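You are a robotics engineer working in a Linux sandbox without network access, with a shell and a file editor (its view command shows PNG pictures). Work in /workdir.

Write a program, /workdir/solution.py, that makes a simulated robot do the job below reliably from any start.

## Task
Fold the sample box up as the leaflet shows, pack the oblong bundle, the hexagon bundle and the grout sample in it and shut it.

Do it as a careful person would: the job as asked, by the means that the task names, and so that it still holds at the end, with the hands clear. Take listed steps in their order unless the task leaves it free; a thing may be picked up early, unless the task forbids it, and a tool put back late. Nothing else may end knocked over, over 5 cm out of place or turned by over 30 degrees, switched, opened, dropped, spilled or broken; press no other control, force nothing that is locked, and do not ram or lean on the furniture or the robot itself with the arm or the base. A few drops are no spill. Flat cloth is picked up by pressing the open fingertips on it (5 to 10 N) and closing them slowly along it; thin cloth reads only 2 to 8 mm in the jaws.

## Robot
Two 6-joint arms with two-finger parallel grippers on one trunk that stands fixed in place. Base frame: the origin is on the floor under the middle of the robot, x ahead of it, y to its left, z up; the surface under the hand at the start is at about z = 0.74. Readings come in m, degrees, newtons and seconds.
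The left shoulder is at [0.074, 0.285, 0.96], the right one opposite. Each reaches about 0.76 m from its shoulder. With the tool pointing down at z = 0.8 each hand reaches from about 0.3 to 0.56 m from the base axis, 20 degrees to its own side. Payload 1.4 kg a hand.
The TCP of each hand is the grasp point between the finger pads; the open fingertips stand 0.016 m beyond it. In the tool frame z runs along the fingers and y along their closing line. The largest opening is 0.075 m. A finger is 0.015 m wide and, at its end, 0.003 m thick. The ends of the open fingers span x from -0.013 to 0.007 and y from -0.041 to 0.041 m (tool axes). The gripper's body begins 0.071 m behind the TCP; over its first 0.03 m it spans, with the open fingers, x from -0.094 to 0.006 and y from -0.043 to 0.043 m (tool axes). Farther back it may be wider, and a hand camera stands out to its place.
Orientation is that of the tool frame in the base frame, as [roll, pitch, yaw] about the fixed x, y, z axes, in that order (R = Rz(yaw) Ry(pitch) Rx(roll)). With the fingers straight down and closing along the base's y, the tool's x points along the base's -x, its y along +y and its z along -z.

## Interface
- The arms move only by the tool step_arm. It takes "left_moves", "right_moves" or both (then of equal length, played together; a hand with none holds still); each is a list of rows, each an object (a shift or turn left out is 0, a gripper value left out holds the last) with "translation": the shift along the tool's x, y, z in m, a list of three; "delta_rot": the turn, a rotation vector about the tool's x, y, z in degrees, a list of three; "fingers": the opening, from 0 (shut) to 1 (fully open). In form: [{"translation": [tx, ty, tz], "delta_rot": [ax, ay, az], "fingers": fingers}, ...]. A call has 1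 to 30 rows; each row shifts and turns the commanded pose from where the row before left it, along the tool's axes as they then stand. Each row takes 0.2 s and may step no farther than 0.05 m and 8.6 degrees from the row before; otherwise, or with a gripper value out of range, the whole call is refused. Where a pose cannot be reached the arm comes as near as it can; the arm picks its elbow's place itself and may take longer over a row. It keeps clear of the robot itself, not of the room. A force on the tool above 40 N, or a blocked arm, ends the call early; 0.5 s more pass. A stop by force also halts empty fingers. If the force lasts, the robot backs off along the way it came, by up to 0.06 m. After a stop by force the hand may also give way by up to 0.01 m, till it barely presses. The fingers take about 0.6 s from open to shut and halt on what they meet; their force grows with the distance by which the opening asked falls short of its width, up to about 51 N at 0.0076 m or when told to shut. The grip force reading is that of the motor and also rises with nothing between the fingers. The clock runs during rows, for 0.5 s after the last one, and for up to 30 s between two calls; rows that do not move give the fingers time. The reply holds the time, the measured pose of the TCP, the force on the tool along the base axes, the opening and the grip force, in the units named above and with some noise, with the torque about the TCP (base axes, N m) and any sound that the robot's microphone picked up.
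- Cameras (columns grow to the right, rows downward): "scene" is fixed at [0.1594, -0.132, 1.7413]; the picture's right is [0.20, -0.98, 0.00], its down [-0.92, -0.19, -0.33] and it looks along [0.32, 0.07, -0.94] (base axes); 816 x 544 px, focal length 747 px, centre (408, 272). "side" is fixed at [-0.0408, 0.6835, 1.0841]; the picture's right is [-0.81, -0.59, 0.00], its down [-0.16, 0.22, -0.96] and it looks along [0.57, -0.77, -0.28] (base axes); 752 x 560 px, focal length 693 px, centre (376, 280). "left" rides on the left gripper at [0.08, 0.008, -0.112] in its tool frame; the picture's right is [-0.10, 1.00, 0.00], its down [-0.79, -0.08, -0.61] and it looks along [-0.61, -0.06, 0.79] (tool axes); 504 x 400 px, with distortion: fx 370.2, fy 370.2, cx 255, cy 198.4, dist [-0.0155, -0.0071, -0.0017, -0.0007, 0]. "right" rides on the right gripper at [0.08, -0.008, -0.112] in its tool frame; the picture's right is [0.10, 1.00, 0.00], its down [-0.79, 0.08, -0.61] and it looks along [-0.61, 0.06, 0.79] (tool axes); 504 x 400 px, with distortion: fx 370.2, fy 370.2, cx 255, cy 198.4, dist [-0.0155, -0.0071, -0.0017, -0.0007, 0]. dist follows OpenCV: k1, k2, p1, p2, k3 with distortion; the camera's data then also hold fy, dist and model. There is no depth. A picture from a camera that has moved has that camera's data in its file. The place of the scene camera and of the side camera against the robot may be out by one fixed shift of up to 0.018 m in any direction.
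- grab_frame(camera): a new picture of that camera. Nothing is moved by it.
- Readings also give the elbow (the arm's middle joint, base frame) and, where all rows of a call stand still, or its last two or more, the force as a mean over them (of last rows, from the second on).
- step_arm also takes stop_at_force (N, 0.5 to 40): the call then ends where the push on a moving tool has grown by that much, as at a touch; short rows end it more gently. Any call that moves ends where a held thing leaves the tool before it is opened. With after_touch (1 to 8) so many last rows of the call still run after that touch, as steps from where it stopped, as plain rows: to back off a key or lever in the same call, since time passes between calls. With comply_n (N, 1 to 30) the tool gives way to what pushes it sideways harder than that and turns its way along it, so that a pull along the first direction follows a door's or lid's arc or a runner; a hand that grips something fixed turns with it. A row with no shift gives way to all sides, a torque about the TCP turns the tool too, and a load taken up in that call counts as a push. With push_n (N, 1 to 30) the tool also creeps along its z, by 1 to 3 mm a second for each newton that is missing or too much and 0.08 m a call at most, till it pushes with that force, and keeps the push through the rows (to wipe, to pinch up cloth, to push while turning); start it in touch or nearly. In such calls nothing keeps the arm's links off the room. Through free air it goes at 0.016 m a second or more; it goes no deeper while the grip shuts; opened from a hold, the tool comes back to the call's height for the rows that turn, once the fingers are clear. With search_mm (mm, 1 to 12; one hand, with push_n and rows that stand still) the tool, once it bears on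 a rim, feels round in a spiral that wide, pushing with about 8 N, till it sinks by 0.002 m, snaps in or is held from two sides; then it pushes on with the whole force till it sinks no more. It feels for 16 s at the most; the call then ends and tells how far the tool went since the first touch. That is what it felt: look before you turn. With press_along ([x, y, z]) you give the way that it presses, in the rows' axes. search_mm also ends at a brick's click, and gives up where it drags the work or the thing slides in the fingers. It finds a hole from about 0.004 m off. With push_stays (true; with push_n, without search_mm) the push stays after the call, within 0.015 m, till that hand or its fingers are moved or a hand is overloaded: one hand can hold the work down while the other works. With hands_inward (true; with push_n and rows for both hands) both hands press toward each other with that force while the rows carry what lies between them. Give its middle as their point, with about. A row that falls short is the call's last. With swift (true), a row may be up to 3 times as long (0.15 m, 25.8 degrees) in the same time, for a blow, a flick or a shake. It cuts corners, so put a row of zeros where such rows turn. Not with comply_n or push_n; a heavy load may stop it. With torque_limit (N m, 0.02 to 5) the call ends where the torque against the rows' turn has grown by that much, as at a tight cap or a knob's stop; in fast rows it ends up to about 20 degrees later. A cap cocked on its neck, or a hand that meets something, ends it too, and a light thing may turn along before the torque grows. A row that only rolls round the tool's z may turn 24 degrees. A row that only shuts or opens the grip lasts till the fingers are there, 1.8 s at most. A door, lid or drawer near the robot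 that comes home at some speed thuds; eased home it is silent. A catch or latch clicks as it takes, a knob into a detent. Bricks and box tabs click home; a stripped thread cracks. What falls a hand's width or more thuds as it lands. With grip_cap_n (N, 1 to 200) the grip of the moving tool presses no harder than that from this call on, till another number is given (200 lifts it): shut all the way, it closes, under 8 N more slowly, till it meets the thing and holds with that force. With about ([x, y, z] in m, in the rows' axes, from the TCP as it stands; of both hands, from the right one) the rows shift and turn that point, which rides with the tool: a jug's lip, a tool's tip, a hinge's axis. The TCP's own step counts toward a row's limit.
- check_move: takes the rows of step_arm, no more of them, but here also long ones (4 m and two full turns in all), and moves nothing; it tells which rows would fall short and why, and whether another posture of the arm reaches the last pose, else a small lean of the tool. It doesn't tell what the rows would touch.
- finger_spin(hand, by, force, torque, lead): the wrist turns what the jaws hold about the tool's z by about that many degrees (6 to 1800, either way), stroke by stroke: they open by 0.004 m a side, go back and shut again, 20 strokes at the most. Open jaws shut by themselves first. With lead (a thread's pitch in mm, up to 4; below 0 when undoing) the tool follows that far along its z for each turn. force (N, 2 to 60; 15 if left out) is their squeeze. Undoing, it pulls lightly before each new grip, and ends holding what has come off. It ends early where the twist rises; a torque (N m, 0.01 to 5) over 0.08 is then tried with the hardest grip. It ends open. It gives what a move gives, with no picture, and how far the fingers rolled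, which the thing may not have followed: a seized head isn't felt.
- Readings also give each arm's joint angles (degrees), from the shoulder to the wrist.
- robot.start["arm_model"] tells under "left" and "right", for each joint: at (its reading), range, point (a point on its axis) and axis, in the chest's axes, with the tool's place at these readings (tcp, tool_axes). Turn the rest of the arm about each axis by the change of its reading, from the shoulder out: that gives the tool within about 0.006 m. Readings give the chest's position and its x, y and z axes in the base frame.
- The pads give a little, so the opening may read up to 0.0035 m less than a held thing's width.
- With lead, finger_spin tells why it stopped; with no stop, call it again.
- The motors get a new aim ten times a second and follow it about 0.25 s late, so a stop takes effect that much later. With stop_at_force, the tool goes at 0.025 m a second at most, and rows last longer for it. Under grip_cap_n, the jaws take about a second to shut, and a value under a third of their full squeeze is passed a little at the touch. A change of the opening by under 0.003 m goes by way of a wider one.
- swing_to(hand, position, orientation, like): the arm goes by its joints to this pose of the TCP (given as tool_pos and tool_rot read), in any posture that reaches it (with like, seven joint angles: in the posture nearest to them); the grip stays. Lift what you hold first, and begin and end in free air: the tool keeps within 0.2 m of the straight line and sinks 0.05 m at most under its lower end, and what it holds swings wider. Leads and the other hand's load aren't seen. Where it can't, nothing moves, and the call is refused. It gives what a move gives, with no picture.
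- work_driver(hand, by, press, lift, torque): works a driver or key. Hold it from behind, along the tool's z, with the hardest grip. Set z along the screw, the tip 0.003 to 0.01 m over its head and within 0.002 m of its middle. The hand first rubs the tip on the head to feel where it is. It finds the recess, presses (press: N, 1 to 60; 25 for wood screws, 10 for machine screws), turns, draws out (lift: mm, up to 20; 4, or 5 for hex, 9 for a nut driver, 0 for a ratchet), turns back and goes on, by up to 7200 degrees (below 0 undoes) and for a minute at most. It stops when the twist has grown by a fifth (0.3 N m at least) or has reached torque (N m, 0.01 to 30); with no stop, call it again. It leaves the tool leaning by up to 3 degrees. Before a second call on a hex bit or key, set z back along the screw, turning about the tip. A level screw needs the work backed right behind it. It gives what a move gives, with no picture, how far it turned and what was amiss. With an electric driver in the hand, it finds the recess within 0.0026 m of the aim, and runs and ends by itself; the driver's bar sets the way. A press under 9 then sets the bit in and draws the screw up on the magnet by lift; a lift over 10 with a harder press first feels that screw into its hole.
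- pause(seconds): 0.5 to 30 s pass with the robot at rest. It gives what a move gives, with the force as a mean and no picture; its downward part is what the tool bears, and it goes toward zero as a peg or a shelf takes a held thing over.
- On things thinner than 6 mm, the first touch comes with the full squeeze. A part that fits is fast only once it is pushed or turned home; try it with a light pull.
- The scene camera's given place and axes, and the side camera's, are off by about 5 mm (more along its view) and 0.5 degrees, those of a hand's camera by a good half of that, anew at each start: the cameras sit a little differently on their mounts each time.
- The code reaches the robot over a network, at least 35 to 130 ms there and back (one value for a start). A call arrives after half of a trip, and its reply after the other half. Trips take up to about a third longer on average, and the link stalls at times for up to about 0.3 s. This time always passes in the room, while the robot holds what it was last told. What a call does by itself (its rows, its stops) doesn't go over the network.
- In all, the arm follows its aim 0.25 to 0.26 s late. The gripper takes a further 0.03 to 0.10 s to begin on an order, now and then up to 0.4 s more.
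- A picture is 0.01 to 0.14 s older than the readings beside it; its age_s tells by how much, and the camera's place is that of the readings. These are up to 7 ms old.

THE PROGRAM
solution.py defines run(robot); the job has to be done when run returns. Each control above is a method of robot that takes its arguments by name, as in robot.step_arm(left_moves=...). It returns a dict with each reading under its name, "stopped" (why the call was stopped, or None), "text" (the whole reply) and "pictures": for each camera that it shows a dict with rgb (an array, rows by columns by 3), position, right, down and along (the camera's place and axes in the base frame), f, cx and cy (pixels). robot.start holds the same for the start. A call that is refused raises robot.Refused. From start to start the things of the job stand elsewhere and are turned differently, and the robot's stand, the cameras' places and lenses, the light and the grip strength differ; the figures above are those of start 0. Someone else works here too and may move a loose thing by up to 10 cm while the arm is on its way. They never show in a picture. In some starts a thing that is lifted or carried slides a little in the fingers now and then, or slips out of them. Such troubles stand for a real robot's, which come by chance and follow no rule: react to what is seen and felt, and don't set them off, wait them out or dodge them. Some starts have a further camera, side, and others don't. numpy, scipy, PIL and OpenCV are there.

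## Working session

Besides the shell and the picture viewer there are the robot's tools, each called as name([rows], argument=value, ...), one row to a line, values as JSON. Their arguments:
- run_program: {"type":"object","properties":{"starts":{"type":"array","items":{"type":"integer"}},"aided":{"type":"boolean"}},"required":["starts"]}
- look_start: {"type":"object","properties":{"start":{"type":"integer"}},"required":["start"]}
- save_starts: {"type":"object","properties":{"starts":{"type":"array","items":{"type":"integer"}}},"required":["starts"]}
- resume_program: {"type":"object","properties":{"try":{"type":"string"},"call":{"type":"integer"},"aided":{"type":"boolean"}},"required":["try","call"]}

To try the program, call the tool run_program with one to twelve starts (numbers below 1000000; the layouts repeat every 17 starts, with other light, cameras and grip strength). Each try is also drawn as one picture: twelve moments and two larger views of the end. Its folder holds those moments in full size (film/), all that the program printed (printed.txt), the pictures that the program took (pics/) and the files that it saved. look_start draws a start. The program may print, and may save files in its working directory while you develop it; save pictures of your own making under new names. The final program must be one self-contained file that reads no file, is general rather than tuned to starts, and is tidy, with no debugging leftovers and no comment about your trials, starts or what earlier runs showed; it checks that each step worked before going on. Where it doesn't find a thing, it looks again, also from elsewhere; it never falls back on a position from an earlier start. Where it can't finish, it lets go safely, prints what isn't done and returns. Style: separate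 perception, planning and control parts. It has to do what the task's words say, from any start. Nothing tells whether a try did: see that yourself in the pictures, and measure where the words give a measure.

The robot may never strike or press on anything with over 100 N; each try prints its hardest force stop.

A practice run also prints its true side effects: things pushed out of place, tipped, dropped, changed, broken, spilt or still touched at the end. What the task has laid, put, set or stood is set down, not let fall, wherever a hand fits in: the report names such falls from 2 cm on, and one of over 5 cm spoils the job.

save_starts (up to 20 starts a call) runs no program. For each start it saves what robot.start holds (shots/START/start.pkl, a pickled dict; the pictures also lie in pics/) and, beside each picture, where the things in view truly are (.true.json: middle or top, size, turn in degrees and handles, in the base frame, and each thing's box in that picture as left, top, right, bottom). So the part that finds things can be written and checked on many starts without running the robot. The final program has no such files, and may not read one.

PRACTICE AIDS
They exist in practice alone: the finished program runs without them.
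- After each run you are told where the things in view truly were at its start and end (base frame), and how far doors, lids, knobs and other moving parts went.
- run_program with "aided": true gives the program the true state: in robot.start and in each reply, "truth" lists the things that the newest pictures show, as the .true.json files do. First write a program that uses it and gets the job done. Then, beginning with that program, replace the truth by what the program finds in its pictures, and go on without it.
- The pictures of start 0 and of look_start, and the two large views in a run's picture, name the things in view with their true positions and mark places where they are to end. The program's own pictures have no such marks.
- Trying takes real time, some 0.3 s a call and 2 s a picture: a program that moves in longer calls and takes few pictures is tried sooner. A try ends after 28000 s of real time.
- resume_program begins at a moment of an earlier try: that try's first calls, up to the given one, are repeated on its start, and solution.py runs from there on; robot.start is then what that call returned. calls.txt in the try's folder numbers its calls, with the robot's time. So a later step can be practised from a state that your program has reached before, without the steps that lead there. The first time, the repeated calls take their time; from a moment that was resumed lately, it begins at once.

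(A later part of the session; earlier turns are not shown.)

```bash
cd /workdir/dev && cat plan.py
```

```text
# ----------------------------------------------------------------------------- planning: what is in the way

BASES = {"left": np.array([0.06, 0.3, 0.92]), "right": np.array([0.06, -0.3, 0.92])}
FINGER_BALLS = len(finger_balls(0))
HAND_BALLS = FINGER_BALLS + len(BODY)


def block(frame, low, high):
    """A box as six planes (normal, offset)."""
    normals = np.vstack([frame[:3, :3].T, -frame[:3, :3].T])
    return np.column_stack([normals, normals @ frame[:3, 3] + np.r_[high, -np.array(low)]])


TRUNK = block(np.eye(4), (-0.1, -0.45, 0), (0.172, 0.45, 0.895))


def gaps(balls, solids):
    """The least room between each set of balls (..., n, 4) and the solids."""
    if not len(solids):
        return np.ones(balls.shape[:-2])
    planes = np.float32(solids).transpose(1, 0, 2)
    centres = np.float32(balls[..., :3]).reshape(-1, 3)
    beyond = centres @ planes[0, :, :3].T - planes[0, :, 3]
    for plane in planes[1:]:
        np.maximum(beyond, centres @ plane[:, :3].T - plane[:, 3], out=beyond)
    return (beyond.min(1).reshape(balls.shape[:-1]) - balls[..., 3]).min(-1)


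def ball_gaps(sets, others):
    """The least room between each set of balls (..., n, 4) and other balls (m, 4)."""
    a, b = np.float32(sets).reshape(-1, 4), np.float32(others)
    square = (a[:, :3] ** 2).sum(1)[:, None] + (b[:, :3] ** 2).sum(1) - 2 * a[:, :3] @ b[:, :3].T
    return ((np.sqrt(np.maximum(square, 0)) - b[:, 3]).min(1) - a[:, 3]).reshape(sets.shape[:-1]).min(-1)


def shortfall(value, least, ample):
    """A cost that is 0 where the value is ample, 1 where it just does, and endless below."""
    return np.where(value < least, np.inf, np.clip((ample - value) / (ample - least), 0, 1) ** 2)


def is_inside(box, frame):
    return np.abs(apply(inv(box), frame[:3, 3])[:2]).max() < 0.07


class Scene:
    """The arms, the table, the leaflet, the loose things and the box, as the planner takes them."""

    def __init__(self, arms, eye, table, leaflet, things, box, angles, whim=0, bumps=0):
        self.arms, self.eye, self.table, self.leaflet = arms, eye, table, leaflet
        self.things, self.box, self.angles, self.whim, self.loads = things, box, angles, whim, {}
        self.wary, self.allows = 0.02 * min(bumps, 3), lambda worker, holder: True
        deep, wide, high = LEAFLET
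        stand = block(leaflet, (0, -wide / 2 - 0.015, 0), (deep, wide / 2 + 0.015, high))
        for row, x in ((0, deep), (3, 0)):
            normal = leaflet[:3, :3] @ unit([high * np.sign(x - deep / 2), 0, deep / 2])
            stand[row] = [*normal, normal @ apply(leaflet, [x, 0, 0])]
        corner = table[0]
        self.walls = [block(corner, (-0.015, -2, -1), (2, 3, 2)), block(corner, (-3, -2, -1), (2, 0.02, 2))]
        self.fixed = [stand, block(np.eye(4), (-0.1, -0.45, 0.8), (0.172, 0.45, 0.895)), *self.walls]
        self.top = block(np.eye(4), (-1, -2, 0), (2, 2, TABLE))

    def but(self, **changes):
        other = copy.copy(self)
        other.__dict__.update(changes)
        return other

    def on_table(self, points):
        """How far inside the table's outline these points lie."""
        corner, size = self.table
        inward = apply(inv(corner), points[..., :3])[..., :2] * [-1, 1]
        return np.minimum(inward, size - inward).min(-1)

    def loose(self):
        """The things that are not in the box."""
        return {name: frame for name, frame in self.things.items() if not is_inside(self.box, frame)}

    def solids(self, angles=None, touched=()):
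        """The solids that the fingers must keep off, and those that they may touch."""
        frames = panel_frames({**self.angles, **(angles or {})})
        parts = {name: block(self.box @ frames[name], [*ring.min(0), 0], [*ring.max(0), CARD])
                 for name, (*_, ring) in PANELS.items()}
        parts.update({name: block(frame, -ITEMS[name] / 2, ITEMS[name] / 2) for name, frame in self.things.items()})
        flat = [name for name in frames if apply(frames[name], at_height(PANELS[name][3], 0))[:, 2].max() < 0.006]
        touched = {*touched, *(flat if "table" in touched else ())}
        parts["table"] = self.top
        return (self.fixed + [solid for name, solid in parts.items() if name not in touched],
                [solid for name, solid in parts.items() if name in touched])

    def balls(self, hand, tools, width):
        parts = [hand_balls(tools, width), arm_balls(self.arms[hand].inverse(tools)[2])]
        return np.concatenate(parts + ([carried(tools, self.loads[hand])] if hand in self.loads else []), 1)

    def room(self, hand, balls, angles=None, touched=()):
        """Room around the fingers and around the rest of the arm."""
        off, met = self.solids(angles, touched)
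        trunk = np.concatenate([balls[:, HAND_BALLS:HAND_BALLS + 5], np.tile([*BASES[hand], 0.05], (len(balls), 1, 1))], 1)
        body = balls[:, FINGER_BALLS:HAND_BALLS]
        own = np.linalg.norm(body[:, :, None, :3] - trunk[:, None, :, :3], axis=3) - body[..., 3:] - trunk[:, None, :, 3]
        rest = np.minimum(gaps(balls[:, FINGER_BALLS:], off + met), own.min((1, 2)) - 0.012)
        return gaps(balls[:, :FINGER_BALLS], off), rest


# ----------------------------------------------------------------------------- planning: choosing how to hold the hands

class Option:
    """One hand's way through a piece of work: its key poses in the box frame and what they were made from."""

    def __init__(self, hand, cost, keys, balls, made_of):
        self.hand, self.cost, self.keys, self.made_of = hand, cost, keys, made_of
        self.commands, self.balls, self.sweeps = keys, balls, balls


def orientations(tilts, turns=16):
    """Tool axes for fingers that point down, leaning by these angles toward all sides."""
    around = [turn(Z, a) for a in np.arange(turns) * 360 / turns]
    leans = [side @ turn(Y, tilt) @ -Z for tilt in tilts for side in (around if tilt else around[:1])]
    return np.array([aim(along, side @ X) for along in leans for side in around])


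def tool_poses(axes, tips, tip=(0, 0, TIP)):
    """Poses with these axes that put a point of the tool at these places."""
    T = np.zeros((*np.broadcast_shapes(axes.shape[:-2], tips.shape[:-1]), 4, 4))
    T[..., :3, :3], T[..., :3, 3], T[..., 3, 3] = axes, tips - axes @ np.array(tip, float), 1
    return T


def raised(tools, by):
    return shifted(tools, by * Z)


def strain_cost(scene, hand, tools, press):
    """Pressing down needs a command far beyond the hand, which must stay in range and off the robot."""
    arm = scene.arms[hand]
    command = arm.strained(tools, -press * Z)
    way = np.linalg.norm(command[:, :3, 3] - tools[:, :3, 3], axis=1)
    angle = np.degrees(Rot.from_matrix(command[:, :3, :3] @ tools[:, :3, :3].transpose(0, 2, 1)).magnitude())
    room = gaps(carried(command, BODY), [TRUNK])
    return shortfall(-np.maximum(way / 0.125, angle / 23), -1, -0.6) + shortfall(room, 0.005, 0.02 + scene.wary) + \
        shortfall(arm.inverse(command)[1], 1, 6)


def options(scene, keys, checks, cost, made_of, hands=HANDS, count=12, tried=260, press=0.0, pressing=(-1,)):
    """The best and unlike ones among many ways (n, k, 4, 4); checks tell each key's width, creases and contacts.
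    After a failed try the scene's whim stirs the costs, so that the next one goes another way."""
    found = []
    cost = cost + 0.35 * min(scene.whim, 2) * np.random.default_rng(scene.whim).random(len(cost))
    for hand in hands:
        index = np.flatnonzero(np.isfinite(cost))
        tools = scene.box @ keys[index]
        joints, margin, skeleton = scene.arms[hand].inverse(tools)
        joints, shape = joints.reshape(*tools.shape[:2], 6), tools.shape[:2]
        total = cost[index] + shortfall(margin.reshape(shape).min(1, initial=90), 5, 22)
        total[np.abs(np.diff(joints, axis=1)).max((1, 2), initial=0) > 100] = np.inf
        able = np.isfinite(total)
        if press and able.any():
            total[able] += np.max([strain_cost(scene, hand, tools[able, k], press) for k in pressing], 0)
        marks = np.concatenate([tools[:, 1, :3, 3] + tools[:, 1, :3, :3] @ p for p in ([0.08, 0, -0.11], [-0.04, 0, -0.17])], 1)
        best = unlike(total, marks, tried, 0.03)
        if not len(best):
            continue
        balls, fingers, rest = [], [], []
        for k, (width, angles, touched) in enumerate(checks):
            balls.append(scene.balls(hand, tools[best, k], width))
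            for values, value in zip((fingers, rest), scene.room(hand, balls[-1], angles, touched)):
                values.append(value)
        total = total[best] + shortfall(np.min(fingers, 0), 0.002, 0.012) + shortfall(np.min(rest, 0), 0.005, 0.025)
        found += [Option(hand, total[i], keys[index[best[i]]], np.concatenate([b[i] for b in balls]), made_of[index[best[i]]])
                  for i in unlike(total, marks[best], count, 0.05)]
    return sorted(found, key=lambda option: option.cost)


def unlike(cost, marks, count, apart):
    cost, chosen = cost.copy(), []
    while len(chosen) < count and np.isfinite(cost).any():
        chosen.append(int(cost.argmin()))
        cost[((marks - marks[chosen[-1]]) ** 2).sum(1) < apart ** 2] = np.inf
    return np.array(chosen, int)


def best_alone(found):
    return min(((option.cost, option) for option in found), key=lambda plan: plan[0], default=(np.inf, None))


def best_pair(scene, workers, holders, extra):
    """The worker and the holder that keep clear of each other at the least cost and that the robot allows, with that cost."""
    for refusals in range(7):
        best, care = (np.inf, None, None), refusals + 50 * scene.wary
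        for worker in workers:
            others = [(h, worker.cost + h.cost + extra(worker, h)) for h in holders if h.hand != worker.hand]
            for first in range(0, len(others), 20):
                batch = [(holder, cost) for holder, cost in others[first:first + 20] if cost < best[0]]
                if batch:
                    room = ball_gaps(np.array([holder.balls[::2] for holder, _ in batch]), worker.balls[::2])
                    for (holder, cost), penalty in zip(batch, (2 + care) * shortfall(room, 0.022, 0.07 + 0.01 * care)):
                        best = min(best, (cost + penalty, worker, holder), key=lambda pair: pair[0])
        if best[1] is None or scene.allows(*best[1:]):
            return best
        for option in best[1:]:
            option.cost += 0.5
    return np.inf, None, None


# ----------------------------------------------------------------------------- planning: folds

HOVER, JAWS, HOLD_PRESS, ROLL_PRESS, NIP_PRESS = 0.085, 0.03, 18.0, 26.0, 27.0
_up = np.arange(0, 60, 1.5)
_thick = 2.3 + 0.16 * _up + 0.21 * np.maximum(_up - 28, 0)
SHUT_FINGERS = np.vstack([np.column_stack([x, side * y, -_up]) for side in (-1, 1)
                          for x, y in ((6.3 + 0.04 * _up, _thick), (-6 - 0.78 * _up, 2.3 + 0.06 * _up))]) / 1000
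LEANS = orientations((0, 8, 16, 24, 32, 40))
HOLDS = orientations((0, 12, 24, 36, 45), 12)


def tilt_of(axes):
    return np.degrees(np.arccos(np.clip(-axes[..., 2, 2], -1, 1)))


def leading(axes, way, up):
    """The point of the shut fingers, so far above their lowest, that lies farthest along this way."""
    points = np.einsum("nij,mj->nmi", axes, SHUT_FINGERS)
    height = points[..., 2] - points[..., 2].min(1, keepdims=True)
    pick = np.where(np.abs(height - up) < 0.0016, points @ way, -1).argmax(1)
    return points[np.arange(len(axes)), pick]


class Fold:
    """A panel that is pushed round or pinched near a place on its free edge."""

    def __init__(self, crease, panel, edge, outward, places, depth=0.014, roll=29):
        self.crease, self.panel, self.places, self.depth, self.roll = crease, panel, places, depth, roll
        self.edge, self.outward = np.array([*edge, 0.0]), np.array([*outward, 0.0])
        self.along = np.abs(np.cross(self.outward, Z))
        self.family = [n for n, carried in zip(PANELS, EDGES.carried_by[crease]) if carried]

    def states(self, now, over, count):
        """The creases as the panel is pushed round; those between it and the pushed edge give a little."""
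        start, between = now[self.crease], self.family[1:self.family.index(self.panel) + 1]
        return [{**now, self.crease: x, **{name: now[name] + 11 * min((x - start) / 15, 1) for name in between}}
                for x in np.linspace(start, over, count)]

    def corner(self, angles, place):
        return apply(panel_frames(angles)[self.panel], self.edge + np.multiply.outer(place, self.along))

    def berth(self, angles):
        """How far outside the edge the fingers come down, and from how high: the lid's flap may hang over it."""
        edge = self.corner(angles, 0.0)
        end = FOLDS["flap"].corner(angles, 0.0) if self.panel == "lid" else edge
        return 0.011 + 1.3 * max((end - edge) @ self.outward + 0.006 * (self.panel == "lid"), 0), max(end[2] + 0.025, HOVER)

    def at_edge(self, axes, angles, place, depth):
        """Fingertip places that bring the fingers' side against the edge, with their end this far below it."""
        corner = self.corner(angles, place)
        return corner - (1 - self.along) * leading(axes, -self.outward, min(depth, max(corner[..., 2].min() - 0.001, 0)))

    def on_face(self, axes, angles, place, depth, tips=None):
        """Fingertip places that touch the outer face; or, for given places, how deep they would sink into it."""
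        frame, ring = panel_frames(angles)[self.panel], PANELS[self.panel][3]
        spot = self.edge - depth * self.outward + np.multiply.outer(place, self.along) if tips is None else \
            apply(inv(frame), tips)
        points = np.einsum("nij,mj->nmi", frame[:3, :3].T @ axes, SHUT_FINGERS) + spot[:, None]
        over = ((points[..., :2] > ring.min(0) + 0.001) & (points[..., :2] < ring.max(0) - 0.001)).all(2)
        over &= (points - self.edge) @ self.outward < -0.001
        sunk = np.where(over, points[..., 2], -1).max(1)
        return apply(frame, spot - sunk[:, None] * Z) if tips is None else sunk

    def tips(self, axes, angles, place, depth):
        """Fingertip places that touch the panel without sliding on it as it turns."""
        face = self.on_face(axes, angles, place, depth)
        if (panel_frames(angles)[self.panel][:3, :3] @ self.outward) @ self.outward < -0.2:
            return face
        edge = self.at_edge(axes, angles, place, depth)
        return np.where((self.on_face(axes, angles, place, depth, edge) > 0.001)[:, None], face, edge)

    def normal(self, angles):
        return panel_frames(angles)[self.panel][:3, 2]

    def ramp(self, axes):
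        """By how many degrees the fingers' leading side slopes up under a low edge."""
        low, high = (leading(axes, -self.outward, up) for up in (0.006, 0.02))
        return np.degrees(np.arctan2((high - low) @ self.outward, 0.014))

    def push(self, angles, rest, ramp):
        """The force that holds the panel at these angles, no steeper than friction on the fingers allows."""
< truncated lines 286-555 >
...    tips = apply(frame, [0, TOP_V + 0.012, 0] + np.outer(place, X))
            tips[:, 1] = np.minimum(tips[:, 1], apply(frame, [0, TOP_V, 0])[1] + 0.002)
            leading.append((tool_poses(leaning, tips + aside), width, 4.5 * share * Y, state))
        over = straddling(upright, fold.outward, tips + 0.05 * turn(X, 38) @ Y, -38, 0.05)
        return leading + [(over, 0.05, 4.5 * Y, state)] + [station for station in tucking if sum(station[3][name] for name in CHAIN) > 100 + sum(first[1:])]
    for angles in (first, *(angles for angles in PRESSING if sum(angles) > sum(first) + 6)):
        state = {**start, **dict(zip(CHAIN, angles))}
        force = (fold.normal(state) - 0.2 * Z + 0.15 * Y) * np.clip((sum(angles) - sum(first)) / 12, 0, 0.2 / (ROLL_REACH + 0.007))
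        force *= np.clip((sum(angles) - 60) / 85, 0.45, 1)
        tips = fold.on_face(leaning, state, place, INNER_V - INNER_END - ROLL_REACH)
        leading.append((tool_poses(leaning, tips - aside), width, force, state))
    return leading + tucking


def bearing(level, place):
    """Hands that straddle the rolled wall with their body's rail on its ridge."""
    rail = np.outer(place + level[:, 0] @ (RAIL - TIP * Z), X) + [0, -EAR_V, WALL + CARD]
    return tool_poses(level, rail, RAIL)


def plan_roll(scene):
    """A worker that rolls the front wall and ends up bearing on its ridge, and a holder."""
    fold = FOLDS["front"]
    stances = [(s, pitch, s * place) for s in (-1, 1) for pitch in (21, 24, 27) for place in (0.015, 0.028, 0.04)]
    level = np.array([aim(-Z, s * X) @ turn(Y, pitch) for s, pitch, _ in stances])
    place = np.array([place for *_, place in stances])
    stations = roll_stations(level, place, scene.angles)
    stations = [stations[i] for i in (0, 0, 2, 4, 6, -4, -1, -1)]
    keys = np.stack([tools for tools, *_ in stations], 1)
    keys[:, -1] = bearing(level, place)
    keys[:, :, :3, 3] += [(0, -0.034, 0.045), (0, -0.014, 0), NONE, NONE, NONE, 0.005 * Z, 0.015 * Z, 0.04 * Z]
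    touched = [*fold.family, "near front ear", "far front ear"]
    checks = [(stations[0][1], None, ())] + [(width, state, touched) for _, width, _, state in stations[1:]]
    workers = options(scene, keys, checks, (tilt_of(level) / 60) ** 2, list(zip(level, place)), press=ROLL_PRESS)
    spots = grid((-0.045, -0.02, 0, 0.02, 0.045), (0.02, 0.04, 0.055))
    held = holders(scene, spots, [stations[1][3], stations[4][3]], workers)
    return best_pair(scene, workers, held, lambda worker, holder: float(shortfall(-abs(holder.made_of[0] - worker.made_of[1]), -0.11, -0.03)))


# ----------------------------------------------------------------------------- planning: where the box is to stand

STANDS = np.array([(x, y, yaw) for x in np.arange(0.29, 0.48, 0.02) for y in np.arange(-0.16, 0.21, 0.03)
                   for yaw in range(-30, 61, 10)])
STAND_SCALE = np.array([1.6, 1.0, 0.0035])
# Stands (x, y, yaw) at which both arms reach a piece of work well; the search for one begins near them.
HANDY = {"near": [(0.41, 0.02, 20), (0.39, 0.03, 40)], "far": [(0.33, 0.02, 20), (0.36, 0.03, 40), (0.33, 0.02, -15)],
         "near front ear": [(0.37, 0.02, 10), (0.4, 0.03, 40)], "far front ear": [(0.36, 0.0, 5), (0.35, -0.08, 35)],
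         "near back ear": [(0.38, 0.03, 0), (0.43, 0.06, 20)], "far back ear": [(0.37, 0.04, 5), (0.38, 0.07, 20)],
         "front": [(0.38, 0.01, 0), (0.35, 0.05, 20), (0.39, 0.0, 40)], "roll": [(0.36, -0.02, 5), (0.34, -0.02, 20)],
         "near wing": [(0.43, -0.07, 0), (0.39, -0.14, -10)], "far wing": [(0.41, -0.05, 20), (0.43, 0.0, 40)],
         "flap": [(0.4, -0.06, 0), (0.42, -0.04, 20)], "lid": [(0.39, -0.07, 0), (0.39, 0.0, -15)],
         "back": [(0.41, -0.07, 5), (0.41, 0.0, 20)], "shut": [(0.38, -0.11, 10), (0.38, -0.04, 35)], "pack": [(0.38, -0.04, 20)]}


def standing(stands):
    stands = np.atleast_2d(stands)
    return tool_poses(Rot.from_euler("z", stands[:, 2:], degrees=True).as_matrix(), at_height(stands[:, :2], TABLE), (0, 0, 0))


def stand_of(box):
    return np.array([*box[:2, 3], rotvec(box[:3, :3])[2]])


def free_slides(scene, goals):
    """Which of these stands the box reaches in a straight slide, well on the table and clear of all that is on it."""
    frames = np.array(list(panel_frames(scene.angles).values()))[EDGES.panel[::5]]
    rim = np.einsum("nij,nj->ni", frames[:, :3, :3], at_height(EDGES.point[::5], CARD)) + frames[:, :3, 3]
    feet = at_height(np.vstack([oblong(0.15, 0.13), [(0, 0.2 * (scene.angles["back"] < 10))]]), 0)
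    solids = scene.fixed + [block(frame, -ITEMS[name] / 2, ITEMS[name] / 2) for name, frame in scene.loose().items()]

    def rooms(stands):
        edge = carried(standing(stands), at_height(rim, 0.002))
        borne = scene.on_table(carried(standing(stands), at_height(feet, 0))).min(1)
        return np.stack([gaps(edge, solids), borne, edge[..., 0].min(1) - 0.06], 1)

    here = stand_of(scene.box)
    free = np.flatnonzero((rooms(goals) > 0.018).all(1))
    for share in (0.12, 0.25, 0.4, 0.6, 0.8):
        free = free[(rooms(here + share * (goals[free] - here)) > np.minimum(rooms(here) - 0.002, 0.014)).all(1)] if len(free) else free
    return np.isin(np.arange(len(goals)), free)


def plan_stand(scene, work, cost_of, good, tried=16):
    """The stand to slide the box to for a piece of work, or None if it does as well where it is."""
    best = (cost_of(scene), None)
    if best[0] < good + 0.5 or max(scene.angles["near"], scene.angles["far"]) < 55:
        return None
    apart = lambda stand: np.linalg.norm((STANDS - stand) * STAND_SCALE, axis=1)
    order = np.min([apart(stand) + 0.02 * k for k, stand in enumerate(HANDY[work])], 0) + 0.12 * apart(stand_of(scene.box))
    order[~free_slides(scene, STANDS)] = np.inf
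    for k, stand in enumerate(STANDS[unlike(order, STANDS * STAND_SCALE, tried, 0.045)]):
        cost = cost_of(scene.but(box=standing(stand)[0]))
        if cost + 0.5 < best[0]:
            best = (cost + 0.5, stand)
        if best[0] < good + 0.5 + 0.12 * k:
            break
    return best[1]


# ----------------------------------------------------------------------------- planning: the loose things

GRIP_TURNS = {"oblong bundle": 2, "hexagon bundle": 6, "grout sample": 18}
SLOT_V = {"oblong bundle": 0.01, "hexagon bundle": 0.04, "grout sample": -0.023}
WORK_MIDDLE = np.array([0.38, 0.0])


def grasps(name):
    """Open hands around a thing, in its own frame, and what each costs."""
    count, height = GRIP_TURNS[name], ITEMS[name][2]
    axes = np.array([turn(Z, 360 * k / count) @ turn(X, roll) @ aim(-Z, X) @ turn(Y, pitch)
                     for k in range(count) for pitch in range(-49, 36, 7) for roll in (-8, 0, 8)])
    tips = np.outer(0.005 + np.abs(axes[:, 2, :2]) @ [0.0062, OPEN / 2], Z)
    middle = axes @ [-0.39, 0, -1]
    tips -= middle * [1, 1, 0] * (0.55 * height - tips[:, 2:]) / middle[:, 2:]
    return tool_poses(axes, tips - height / 2 * Z), (tilt_of(axes) / 50) ** 2 + 6 * np.abs(axes[:, 2, 1])


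def drawn_back(tools):
    return raised(tools @ pose(p=-0.03 * Z), 0.025)


def plan_carry(scene, name, goals, dear, height):
    """A hand that picks a thing up, and its way of setting it down at the best of these poses (in the box frame)."""
    holds, cost = grasps(name)
    tools = inv(scene.box) @ scene.things[name] @ holds
    checks = [(OPEN, None, ()), (OPEN, None, ("table", name))]
    best, ajar = (np.inf, None, None), ITEMS[name][1] + 0.009
    for pick in options(scene, np.stack([drawn_back(tools), tools], 1), checks, cost, holds, count=10):
        if pick.cost < best[0]:
            down = goals @ pick.made_of
            keys = np.stack([raised(down, height), raised(down, 0.03), down], 1)
            clear = [(ajar, None, (name,))] * 2 + [(ajar, None, ("table", name))]
            cost, put = best_alone(options(scene, keys, clear, dear, goals, [pick.hand], count=1, tried=60))
            best = min(best, (pick.cost + cost, pick, put), key=lambda plan: plan[0])
    return best


def plan_parking(scene, name):
    """Carry a thing out of the way of the folding, to where a hand can take it straight from above."""
    spots = GRID[::6, ::6].reshape(-1, 3) + ITEMS[name][2] / 2 * Z
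    others = scene.but(things={k: frame for k, frame in scene.things.items() if k != name})
    reach = np.min([np.linalg.norm(spots[:, :2] - base[:2], axis=1) for base in BASES.values()], 0)
    radius = ITEMS[name][0] / 2
    cost = 3 * shortfall(np.linalg.norm(spots[:, :2] - WORK_MIDDLE, axis=1), 0.2, 0.46) + shortfall(-reach, -0.55, -0.43)
    cost += shortfall(reach, 0.25, 0.32) + shortfall(scene.on_table(spots), radius + 0.02, radius + 0.08) + (spots[:, 1] > 0)
    cost += shortfall(gaps(at_height(spots, radius)[:, None], others.solids()[0][:-1]), 0.02, 0.06)
    cost += shortfall(gaps(at_height(spots, 0)[:, None], scene.walls), 0.07, 0.11)
    index = unlike(cost, spots, 8, 0.05)
    if not len(index):
        return np.inf, None, None
    goals = np.array([pose(turn(Z, yaw), spots[i]) for i in index for yaw in range(0, 360, 20)])
    return plan_carry(scene, name, inv(scene.box) @ goals, np.repeat(cost[index], 18), 0.045)


def plan_packing(scene, name):
    """Carry a thing into the box: the oblong bundle along one side, the two others along the other one."""
    packed = [apply(inv(scene.box), frame[:3, 3])[0] * (1 if (k == name or "oblong bundle" not in (k, name)) else -1)
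              for k, frame in scene.things.items() if k != name and k not in scene.loose()]
    yaws = (90, 270) if name == "oblong bundle" else range(0, 360, 10)
    goals = np.array([pose(turn(Z, yaw), [0.036 * side, SLOT_V[name], CARD + ITEMS[name][2] / 2])
                      for side in (np.sign(packed[:1]) if packed else (-1, 1)) for yaw in yaws])
    return plan_carry(scene, name, goals, np.zeros(len(goals)), 0.075)


# ----------------------------------------------------------------------------- planning: looking, and ways through free air

IN_SIGHT = unit([0, -0.15, 1])
OUTLOOKS = np.array([turn(Z, azimuth) @ turn(Y, elevation) @ aim(X, -Y) @ turn(Z, roll) for azimuth in range(0, 360, 15)
                     for elevation in (30, 42, 54, 68, 82) for roll in (-50, -25, 0, 25, 50)])


def plan_watch(scene, hand, mount, target, now, avoid=None, tried=(), distance=0.33):
    """A pose from which the hand's camera sees the target, clear of other balls, of poses tried before and of the
    scene camera's view; failing that, one in which the hand is out of the way and only turned toward it."""
    scales, own = np.repeat([0.8, 1.0, 1.25, 1.5, 1.8], len(OUTLOOKS)), np.sign(BASES[hand][1])
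    axes = np.tile(OUTLOOKS, (5, 1, 1))
    watching = tool_poses(axes, target - distance * scales[:, None] * (axes @ IN_SIGHT), (0, 0, 0)) @ inv(mount)
    resting = np.array([pose(turn(Z, yaw) @ aim(-Z, -X), (x, own * y, z)) for yaw in range(-100, 101, 25) for x in (0.26, 0.33, 0.4)
                        for y in (0.2, 0.27, 0.34, 0.45, 0.55) for z in (0.9, 1.0, 1.08)])
    cameras = resting @ mount
    astray = np.arccos((unit(target - cameras[:, :3, 3]) * (cameras[:, :3, :3] @ IN_SIGHT)).sum(1))
    sight = np.array([[*(target + s * (scene.eye - target)), 0.1 * (1 - s)] for s in np.arange(0.1, 0.6, 0.06)])
    best = (np.inf, None)
    for tools, cost in ((watching, np.abs(scales - 1)), (resting, 2.4 + 1.5 * np.minimum(astray, 1))):
        joints, margin, skeleton = scene.arms[hand].inverse(tools)
        cost = cost + shortfall(margin, 8, 25) + np.abs(joints - scene.arms[hand].inverse(now)[0]).max(1) / 150
        cost += shortfall(tools[:, 2, 3] - TABLE, 0.075, 0.12) + (tilt_of(tools) / 60) ** 2
        cost += shortfall(tools[:, 0, 3], 0.22, 0.28) + shortfall(tools[:, 1, 3] * own, -0.02, 0.1)
        cost += shortfall(gaps(arm_balls(skeleton), scene.walls), 0.015, 0.03)
        cost += sum(3 * np.exp(-np.square((tools - old) @ mount[:, 3]).sum(1) / 0.15 ** 2) for old in tried)
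        index = unlike(cost, np.column_stack([(tools @ mount)[:, :3, 3], tools[:, :3, 3]]), 250, 0.05)
        if not len(index):
            continue
        balls = scene.balls(hand, tools[index], OPEN)
        cost = cost[index] + shortfall(np.minimum(*scene.room(hand, balls)), 0.015, 0.05)
        cost += np.clip(-ball_gaps(balls[:, FINGER_BALLS:], sight) / 0.1, 0, None)
        if avoid is not None:
            cost += 12 * shortfall(ball_gaps(balls[:, ::2], avoid[::2]), 0.04, 0.2)
        best = min(best, (cost.min(), tools[index[cost.argmin()]]), key=lambda choice: choice[0])
    return best[1]


def plan_travel(scene, now, goals, widths, random):
    """Some routes, each of equally long lists of poses, that take the hands to their goals clear of everything."""
    joints = {h: [scene.arms[h].inverse(T)[0][0] for T in (now[h], goals.get(h, now[h]))] for h in HANDS}

    def sample(ways):
        stations = [dict(zip(HANDS, pair)) for pair in zip(*(ways[h] for h in HANDS))]
        tools = {h: [now[h]] for h in HANDS}
        for a, b in zip(stations, stations[1:]):
            count = int(max(np.abs(a[h] - b[h]).max() for h in HANDS) / 5) + 1
            for h in HANDS:
                tools[h] += [scene.arms[h].forward(a[h] + (b[h] - a[h]) * (i + 1) / count) for i in range(count)]
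        return {h: np.array(tools[h]) for h in HANDS}

    def room(tools):
        balls = {h: scene.balls(h, tools[h], widths[h]) for h in HANDS}
        between = np.array([ball_gaps(a[::2], b[::2]) for a, b in zip(*balls.values())]) - 0.025 - scene.wary
        rooms = [between] + [value for h in HANDS for value in scene.room(h, balls[h])]
        return min((values - min(0.02, values[0] - 0.003, values[-1] - 0.003)).min() for values in rooms)

    def detour(h, spread):
        a, b = joints[h]
        out = np.sign(BASES[h][1]) * np.sign(scene.arms[h].axis[0, 2])
        via = (a + b) / 2 + spread * (np.array([22 * out, -14, -2, 8, 0, 0]) + random.normal(size=6) * [18, 12, 14, 18, 20, 30])
        return np.clip(via, *(scene.arms[h].range + [10, -10]).T)

    tight, given = [], 0
    for attempt in range(120):
        (a, b), (c, d) = joints.values()
        if attempt < 3:
            ways = [([a, b], [c, d]), ([a, b, b], [c, c, d]), ([a, a, b], [c, d, d])][attempt]
        else:
            u, v = (detour(h, min(0.3 + attempt / 40, 1.5)) for h in HANDS)
            ways = [([a, u, b], [c, v, d]), ([a, u, u, b], [c, c, d, d]), ([a, a, b, b], [c, v, v, d]),
                    ([a, u, b], [c, (c + d) / 2, d]), ([a, (a + b) / 2, b], [c, v, d])][attempt % 5]
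        tools = sample(dict(zip(HANDS, ways)))
        spare, route = room(tools), {h: list(tools[h][1:]) for h in HANDS}
        if spare >= 0:
            yield route
            given += 1
            if given == 6:
                return
        elif spare > -0.012:
            tight.append((spare, route))
    yield from (route for _, route in sorted(tight, key=lambda pair: -pair[0])[:4])
```

```bash
cd /workdir/dev && sed -n 286,556p plan.py
```

```text
        way, steepest = self.normal(angles), np.radians(ramp + 20)
        if way[2] > np.sin(steepest):
            way = np.sin(steepest) * Z - np.cos(steepest) * self.outward
        frames, (_, point, axis, _) = panel_frames(angles), PANELS[self.crease]
        arm = apply(frames[self.panel], self.edge - self.depth / 2 * self.outward) - apply(frames[self.crease], [*point, 0])
        lever = np.cross(arm, way) @ frames[self.crease][:3, :3] @ axis
        return way * crease_moment(self.crease, angles[self.crease], rest) / max(lever, 0.02)


FOLDS = {"flap": Fold("flap", "flap", (0, FLAP_END), (0, 1), (-0.045, 0, 0.045)),
         "front": Fold("front", "inner", (0, INNER_END), (0, -1), (-0.015, 0.015), 0.016, 34),
         "back": Fold("back", "lid", (0, FLAP_V + CARD / 2), (0, 1), (-0.05, 0, 0.05), 0.022)}
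for _side, _s in (("near", -1), ("far", 1)):
    FOLDS[_side] = Fold(_side, _side, (_s * (HALF_U + WALL), 0), (_s, 0), (-0.055, 0, 0.055), 0.016)
    _name = _side + " wing"
    FOLDS[_name] = Fold(_name, _name, (_s * WING_END, 0), (_s, 0), (0.2, 0.225, 0.248), 0.012)
    for _name, _t in ((_side + " front ear", -1), (_side + " back ear", 1)):
        FOLDS[_name] = Fold(_name, _name, (_s * 0.141, 0), (_s, 0), (_t * 0.108, _t * 0.116))


def holders(scene, spots, states, workers):
    """Ways for the workers' other hand to press the box onto the table at one of these places."""
    hands = [hand for hand in HANDS if any(worker.hand != hand for worker in workers)]
    spots = at_height(spots, CARD)
    spots = spots[scene.on_table(apply(scene.box, spots)) > 0.02]
    axes, tips = np.repeat(HOLDS, len(spots), 0), np.tile(spots, (len(HOLDS), 1))
    lowest = np.repeat(np.einsum("nj,mj->nm", HOLDS[:, 2], SHUT_FINGERS).min(1), len(spots))
    down = tool_poses(axes, tips - lowest[:, None] * Z)
    keys = np.stack([raised(down, HOVER)] + [down] * len(states), 1)
    checks = [(0, None, ())] + [(0, angles, ("table",)) for angles in states]
    found = options(scene, keys, checks, (tilt_of(axes) / 45) ** 2, tips, hands, count=90, tried=320, press=HOLD_PRESS)
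    for option in found:
        strained = scene.arms[option.hand].strained(scene.box @ option.keys[1:2], -HOLD_PRESS * Z)
        option.commands = np.array([option.keys[0], option.keys[1], inv(scene.box) @ strained[0]])
        option.balls = np.vstack([option.balls[:2 * len(option.balls) // len(checks)],
                                  scene.balls(option.hand, strained, 0)[0, FINGER_BALLS:]])
    return found


def straddling(axes, outward, inner_tips, roll, width):
    """Open hands across a crease, rolled inward about the fingertip that stands inside it."""
    axes = turn(np.cross(outward, Z), roll) @ axes
    inner = -np.sign(axes[..., 1] @ outward)[..., None] * axes[..., 1] * width / 2 + TIP * axes[..., 2]
    return tool_poses(axes, inner_tips + 0.0062 * np.abs(axes[..., 2:, 0]) * Z - inner, (0, 0, 0))


def plan_lift(scene, crease):
    """A hand that stands across the panel's crease, nips its cut edge and rolls it up.
    The nip holds best where the fingertip's square corner is its lowest and meets the edge first."""
    fold = FOLDS[crease]
    stances = [(s, yaw, lean) for s in (-1, 1) for yaw in (8, 2, 15) for lean in (7, 13, 19, 25, 31, 0, -7, -14)]
    level = np.array([aim(-Z, s * fold.along - np.tan(np.radians(yaw)) * fold.outward) @ turn(Y, -lean) for s, yaw, lean in stances])
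    places = np.linspace(fold.places[0], fold.places[-1], 5)
    axes = np.repeat(level, len(places), 0)
    tips = fold.edge + (0.006 - OPEN) * fold.outward + np.outer(np.tile(places, len(level)), fold.along) + CARD * Z
    keys = np.stack([straddling(axes, fold.outward, tips, roll, OPEN) for roll in (-3, -3, fold.roll / 2, fold.roll)], 1)
    keys[:, 0, 2, 3] += HOVER
    cost = np.repeat([(lean / 30) ** 2 + abs(yaw - 8) / 20 + 0.9 * (lean <= 0) for _, yaw, lean in stances], len(places))
    cost += shortfall(scene.on_table(apply(scene.box, tips)), 0.015, 0.03)
    checks = [(OPEN, None, ())] + [(OPEN, None, ["table", *fold.family])] * 3
    return best_alone(options(scene, keys, checks, cost, tips, count=1, press=NIP_PRESS - 1, pressing=(1, -1)))


def grid(us, vs):
    return np.array([(u, v) for u in us for v in vs])


def pushers(scene, fold, states):
    """Shut hands that push a panel through these states."""
    cost = (tilt_of(LEANS) / 45) ** 2 + shortfall(fold.ramp(LEANS), -12, 14)
    leans, cost = LEANS[np.isfinite(cost)], cost[np.isfinite(cost)]
    axes, place = np.repeat(leans, len(fold.places), 0), np.tile(fold.places, len(leans))
    tips = np.stack([fold.tips(axes, state, place, fold.depth) for state in states], 1)
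    outside, above = fold.berth(states[0])
    start = tips[:, 0] + outside * fold.outward
    keys = tool_poses(axes[:, None], np.concatenate([start[:, None], start[:, None], tips], 1))
    keys[:, 0, 2, 3] += np.maximum(above - start[:, 2], 0.04)
    checks = [(0, None, ())] + [(0, state, ["table", *fold.family]) for state in states[:1] + states]
    return options(scene, keys, checks, np.repeat(cost, len(fold.places)), place)


def plan_fold(scene, crease, states):
    """A worker that pushes the panel through these states, and a holder."""
    fold = FOLDS[crease]
    workers = pushers(scene, fold, states)
    if "wing" in crease or crease == "flap":
        spots = grid((-0.048, -0.02, 0.02, 0.048), (0.178, 0.2, 0.225))
    else:
        spots = grid((-0.05, -0.025, 0, 0.025, 0.05), (-0.042, -0.03) if crease == "back" else (-0.055, -0.025, 0, 0.03, 0.06))
    spots = spots[((at_height(spots, 0) - fold.edge) @ fold.outward > -0.18) | (crease in ("front", "back"))]
    held = holders(scene, spots, [states[0], states[len(states) // 2], states[-1]], workers)
    return best_pair(scene, workers, held, lambda worker, holder: 2 * float(
        shortfall(-abs(holder.made_of @ fold.along - worker.made_of), -0.065, -0.01)))


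def is_flat(angles, crease, least=0.0115):
    """Whether a panel's edge lies too low for a finger to get under it."""
    return FOLDS[crease].corner(angles, 0.0)[2] < least


def folding_cost(scene, crease, over):
    lift = plan_lift(scene, crease)[0] if is_flat(scene.angles, crease) else 0.0
    lifted = {**scene.angles, crease: max(scene.angles[crease], 14)}
    return lift + plan_fold(scene, crease, FOLDS[crease].states(lifted, over, 5))[0] if np.isfinite(lift) else lift


def pinching(axes, frame, spot):
    """Tool poses that hold a panel's spot between the fingertips, with these axes in the flat blank."""
    return frame @ tool_poses(axes, spot + CARD / 2 * Z)


def plan_pinch(scene, crease, states, jaws=JAWS, twist=np.eye(4), shifts=(), pitches=range(-36, 37, 9), count=12):
    """Hands that come down over a standing panel, perhaps askew, and hold it through these states or shifts of the box."""
    fold, depth = FOLDS[crease], 0.02
    grips = np.array([aim(-fold.outward, s * fold.along) @ turn(Y, pitch) for s in (-1, 1) for pitch in pitches])
    axes, place = np.repeat(grips, len(fold.places), 0), np.tile(fold.places, len(grips))
    spots = fold.edge - depth * fold.outward + np.outer(place, fold.along)
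    first, *frames = [panel_frames({**scene.angles, **state})[fold.panel] for state in [{}] + states]
    keys = np.stack([pinching(axes, first @ twist, spots + out * fold.outward) for out in (depth + 0.025, 0)] +
                    [pinching(axes, frame, spots) for frame in frames + [shift @ first for shift in shifts]], 1)
    met = [crease] + [name for name in fold.family if scene.angles[name] < 20]
    checks = [(jaws, None, ()), (jaws, None, met)] + [(CARD, state, met) for state in states]
    checks += [(JAWS, None, PANELS)] * len(shifts)
    return options(scene, keys, checks, (axes[:, :, 2] @ fold.along) ** 2, list(zip(axes, spots)), count=count)


def ear_states(ear, first, goal, count):
    """An ear swings round while its side leans out enough to keep it off the floor."""
    return [{ear: angle, PANELS[ear][0]: 87} for angle in np.linspace(first, goal, count)]


def plan_ear(scene, ear):
    """A worker that pinches an ear and turns it, a holder, how far ahead of the ear the jaws start, and their goal."""
    fold, best = FOLDS[ear], (np.inf, None, None, 0, 0)
    spots = grid((-0.05, 0, 0.05), (-0.165, -0.11, -0.055, 0, 0.055, 0.11, 0.165))
    for goal, lead in ((150, 0), (150, 22), (150, 44), (135, 22)):
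        dearer = lead / 60 + (150 - goal) / 12
        states = ear_states(ear, scene.angles[ear] + lead, goal, 5)
        twist = about(fold.edge + np.mean(fold.places) * fold.along + CARD / 2 * Z, PANELS[ear][2], lead)
        workers = plan_pinch(scene, ear, states, ear_jaws(lead), twist, pitches=range(-20, 21, 5))
        if workers and workers[0].cost + dearer < best[0]:
            cost, worker, holder = best_pair(scene, workers, holders(scene, spots, states[::2], workers), lambda worker, holder: float(
                shortfall(-np.linalg.norm(holder.made_of[:2] - worker.keys[4][:2, 3]), -0.35, -0.15)))
            best = min(best, (cost + dearer, worker, holder, lead, goal), key=lambda plan: plan[0])
    return best


def ear_jaws(lead):
    return JAWS + 0.0007 * lead


def plan_slide(scene, goal):
    """A hand that pinches a standing wall and slides the box to this pose."""
    shifts = [inv(scene.box) @ blend(scene.box, goal, share) for share in (0.5, 1)]
    return best_alone(option for wall in ("near", "far") if scene.angles[wall] > 55
                      for option in plan_pinch(scene, wall, [{}], shifts=shifts, count=1))


def lifting_states(now, count):
    """The lid is lifted by its flap, which opens a little so that the hand need not lean so far."""
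    return [{**now, "back": now["back"] + (52 - now["back"]) * share, "lid": now["lid"] + 10 * min(3 * share, 1),
             "flap": now["flap"] - 6 * share} for share in np.linspace(0, 1, count)]


def plan_lid_lift(scene):
    """A worker that pinches the flap and lifts the lid by it, and a holder."""
    states = lifting_states(scene.angles, 3)
    workers = plan_pinch(scene, "flap", states)
    return best_pair(scene, workers, holders(scene, grid((-0.04, 0, 0.04), (-0.02, 0.015, 0.05)), states[::2], workers),
                     lambda worker, holder: 6 * (0.05 - holder.made_of[1]))


RAISED, LOWERED = {"back": 56, "lid": 24}, {"back": 90, "lid": 58}
TUCK_REACH, TUCK_GRIP, TUCKED = 0.033, 0.028, 116


def raising_states(now, count):
    """The back wall comes upright, and the lid is bent on till it will stay standing."""
    first = FOLDS["back"].states(now, 90, count)
    return first + [{**first[-1], "lid": angle} for angle in np.linspace(first[-1]["lid"], 40, count)[1:]]


def plan_raise(scene):
    return best_alone(pushers(scene, FOLDS["back"], raising_states(scene.angles, 2)))


def tuck_stations(level, place, start):
    """Three lists of stations (poses, opening, force, creases) for an open hand astride the flap's crease: its rear finger
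    pulls the lid over, its fore finger bends the flap in behind the front wall, and the rear one presses the lid home."""

    def station(angles, fore=None, bending=False):
        state = {**start, **angles}
        frames = panel_frames(state)
        corner, rear = apply(frames["lid"], [(0, FLAP_V, 0), (0, FLAP_V - TUCK_REACH, 0)])
        rear[1], force = max(rear[1], corner[1]), 1.4 * frames["lid"][:3, 2]
        if bending:
            fore = apply(frames["flap"], [0, FLAP_V + TUCK_GRIP, 0])
            force = force + 0.6 * frames["flap"][:3, 2] * crease_moment("flap", state["flap"], start["flap"]) / TUCK_GRIP
        line = OPEN * Y if fore is None else rear - fore
        width, lean = np.linalg.norm(line), np.degrees(np.arctan2(line[2], line[1]))
        return straddling(level, -Y, rear + np.outer(place, X), -lean, width), width, force, state

    tucked = start["lid"] > 74 and start["back"] > 74
    press = [station({"back": 90, "lid": lid, "flap": 92}, np.array([0, v, z])) for lid, v, z in
             ((80, -0.085, 0.061), (85, -0.1, 0.062), (91, -0.1, 0.056))]
    if tucked:
        return [station({}), station({"back": 89})], [], press
    bent = max(start["lid"], min(start["lid"] + 6, LOWERED["lid"]))
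    pull = [station({"back": start["back"] + share * (90 - start["back"]), "lid": start["lid"] + share * (bent - start["lid"])})
            for share in np.linspace(0, 1, 5)]
    pull += [station({"back": 90, "lid": lid}) for lid in np.linspace(bent, LOWERED["lid"], 5)[1:]]
    tuck = [station({**LOWERED, "flap": flap}, bending=True) for flap in np.linspace(start["flap"] - 8, TUCKED, 6)]
    return pull, tuck + [station({"back": 90, "lid": lid, "flap": TUCKED}, bending=True) for lid in (65, 72, 78)], press


def plan_tuck(scene):
    """A worker that shuts the lid with its flap tucked in, and a holder that backs the box meanwhile."""
    stances = [(s, pitch, place) for s in (-1, 1) for pitch in range(-28, 29, 7) for place in (-0.03, 0, 0.03)]
    level = np.array([aim(-Z, s * X) @ turn(Y, pitch) for s, pitch, _ in stances])
    place = np.array([place for *_, place in stances])
    pull, tuck, press = tuck_stations(level, place, scene.angles)
    stations = [pull[0], pull[0], pull[len(pull) // 2], pull[-1], (tuck or press)[-1], press[-1]]
    keys = np.stack([tools for tools, *_ in stations], 1)
    keys[:, :2, :3, 3] += [(0, 0.006, 0.065), (0, 0.006, 0)]
    checks = [(OPEN, None, ())] + [(width, state, ("lid", "flap", "near wing", "far wing", *CHAIN)) for _, width, _, state in stations[1:]]
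    workers = options(scene, keys, checks, (tilt_of(level) / 50) ** 2 + 6 * np.abs(place), list(zip(level, place)))
    for worker in workers:
        worker.commands, worker.balls = worker.keys[3:], worker.balls[len(worker.balls) // 2:]
    wall, lowered = Fold("back", "back", (0, LID_V), (0, 1), (-0.03, 0, 0.03)), scene.but(angles={**scene.angles, **LOWERED})
    axes, place = np.repeat(HOLDS, len(wall.places), 0), np.tile(wall.places, len(HOLDS))
    against = tool_poses(axes, wall.on_face(axes, lowered.angles, place, 0.016))
    apart = shifted(against, 0.014 * Y)
    checks = [(0, None, ()), (0, None, ()), (0, None, ("back", "lid", "near back ear", "far back ear", "near wing", "far wing"))]
    stops = options(lowered, np.stack([raised(apart, 0.05), apart, against], 1), checks, (tilt_of(axes) / 60) ** 2, place, count=60)
    return best_pair(scene, workers, stops, lambda worker, holder: 25 * abs(holder.made_of - worker.made_of[1]))


def shutting_cost(scene):
    return plan_raise(scene)[0] + plan_tuck(scene.but(angles={**scene.angles, **RAISED}))[0]


LATCHED = {"front": 89.5, "top": 89, "inner": 90}
ROLL_LEAN, ROLL_REACH, RAIL = 22, 0.03, np.array([-0.09, 0, -0.07])
PRESSING = ((65, 14, 12), (80, 18, 13), (90, 22, 14), (90, 45, 15), (90, 68, 17))
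# The creases' angles, the hand's lean, the slack of its outer finger, and how far the inner one has slid on.
TUCKING = (((89, 85, 20), 22, 0.014, 0), ((89, 85, 36), 22, 0.006, 0.15), ((89, 84, 50), 20, 0.001, 0.37),
           ((90, 83, 62), 14, 0, 0.63), ((90, 82, 74), 8, 0, 0.85), ((90, 81, 88), 2, 0, 1), ((90, 80, 98), 0, 0, 1))


def roll_stations(level, place, start):
    """Stations (poses, opening, force, creases): the leading fingertip presses the inner wall over the ears, close to
    its crease so that the top strip bends first, then slides down it while the other finger backs the front wall."""
    fold, first, tucking = FOLDS["front"], [start[name] for name in CHAIN], []
    curled, upright = start["inner"] > 45, level @ turn(Y, -20)
    for angles, lean, slack, slid in TUCKING:
        state, reach = {**start, **dict(zip(CHAIN, angles))}, ROLL_REACH + slid * (0.038 - ROLL_REACH)
        frames, closing, slope = panel_frames(state), turn(X, lean) @ Y, np.radians(sum(angles) - 180)
        tips = apply(frames["inner"], [0, INNER_V - reach, 0] + np.outer(place, X))
        from_knee, normal = tips[0] - apply(frames["front"], [0, TOP_V, 0]), frames["front"][:3, 2]
        width = max(from_knee @ closing, from_knee @ normal / (closing @ normal)) + slack * (not curled)
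        force = np.array([0, 2.5 - 2 * slid, -0.22 / reach * (np.cos(slope) + 0.5 * np.sin(slope))])
        axes = upright @ turn(Y, 14 * slid)
        tucking.append((straddling(axes, fold.outward, tips, -lean, width), width, force, state))
    leaning, width, leading = turn(X, ROLL_LEAN) @ upright, OPEN if curled else tucking[0][1], []
    aside = np.sign(leaning[:, 1:2, 1]) * leaning[:, :, 1] * width / 2
    if curled:
        for share in np.linspace(0, 1, 5):
            state = {**start, "front": start["front"] + share * (90 - start["front"])}
            frame = panel_frames(state)["front"]
            tips = apply(frame, [0, TOP_V + 0.012, 0] + np.outer(place, X))
            tips[:, 1] = np.minimum(tips[:, 1], apply(frame, [0, TOP_V, 0])[1] + 0.002)
```

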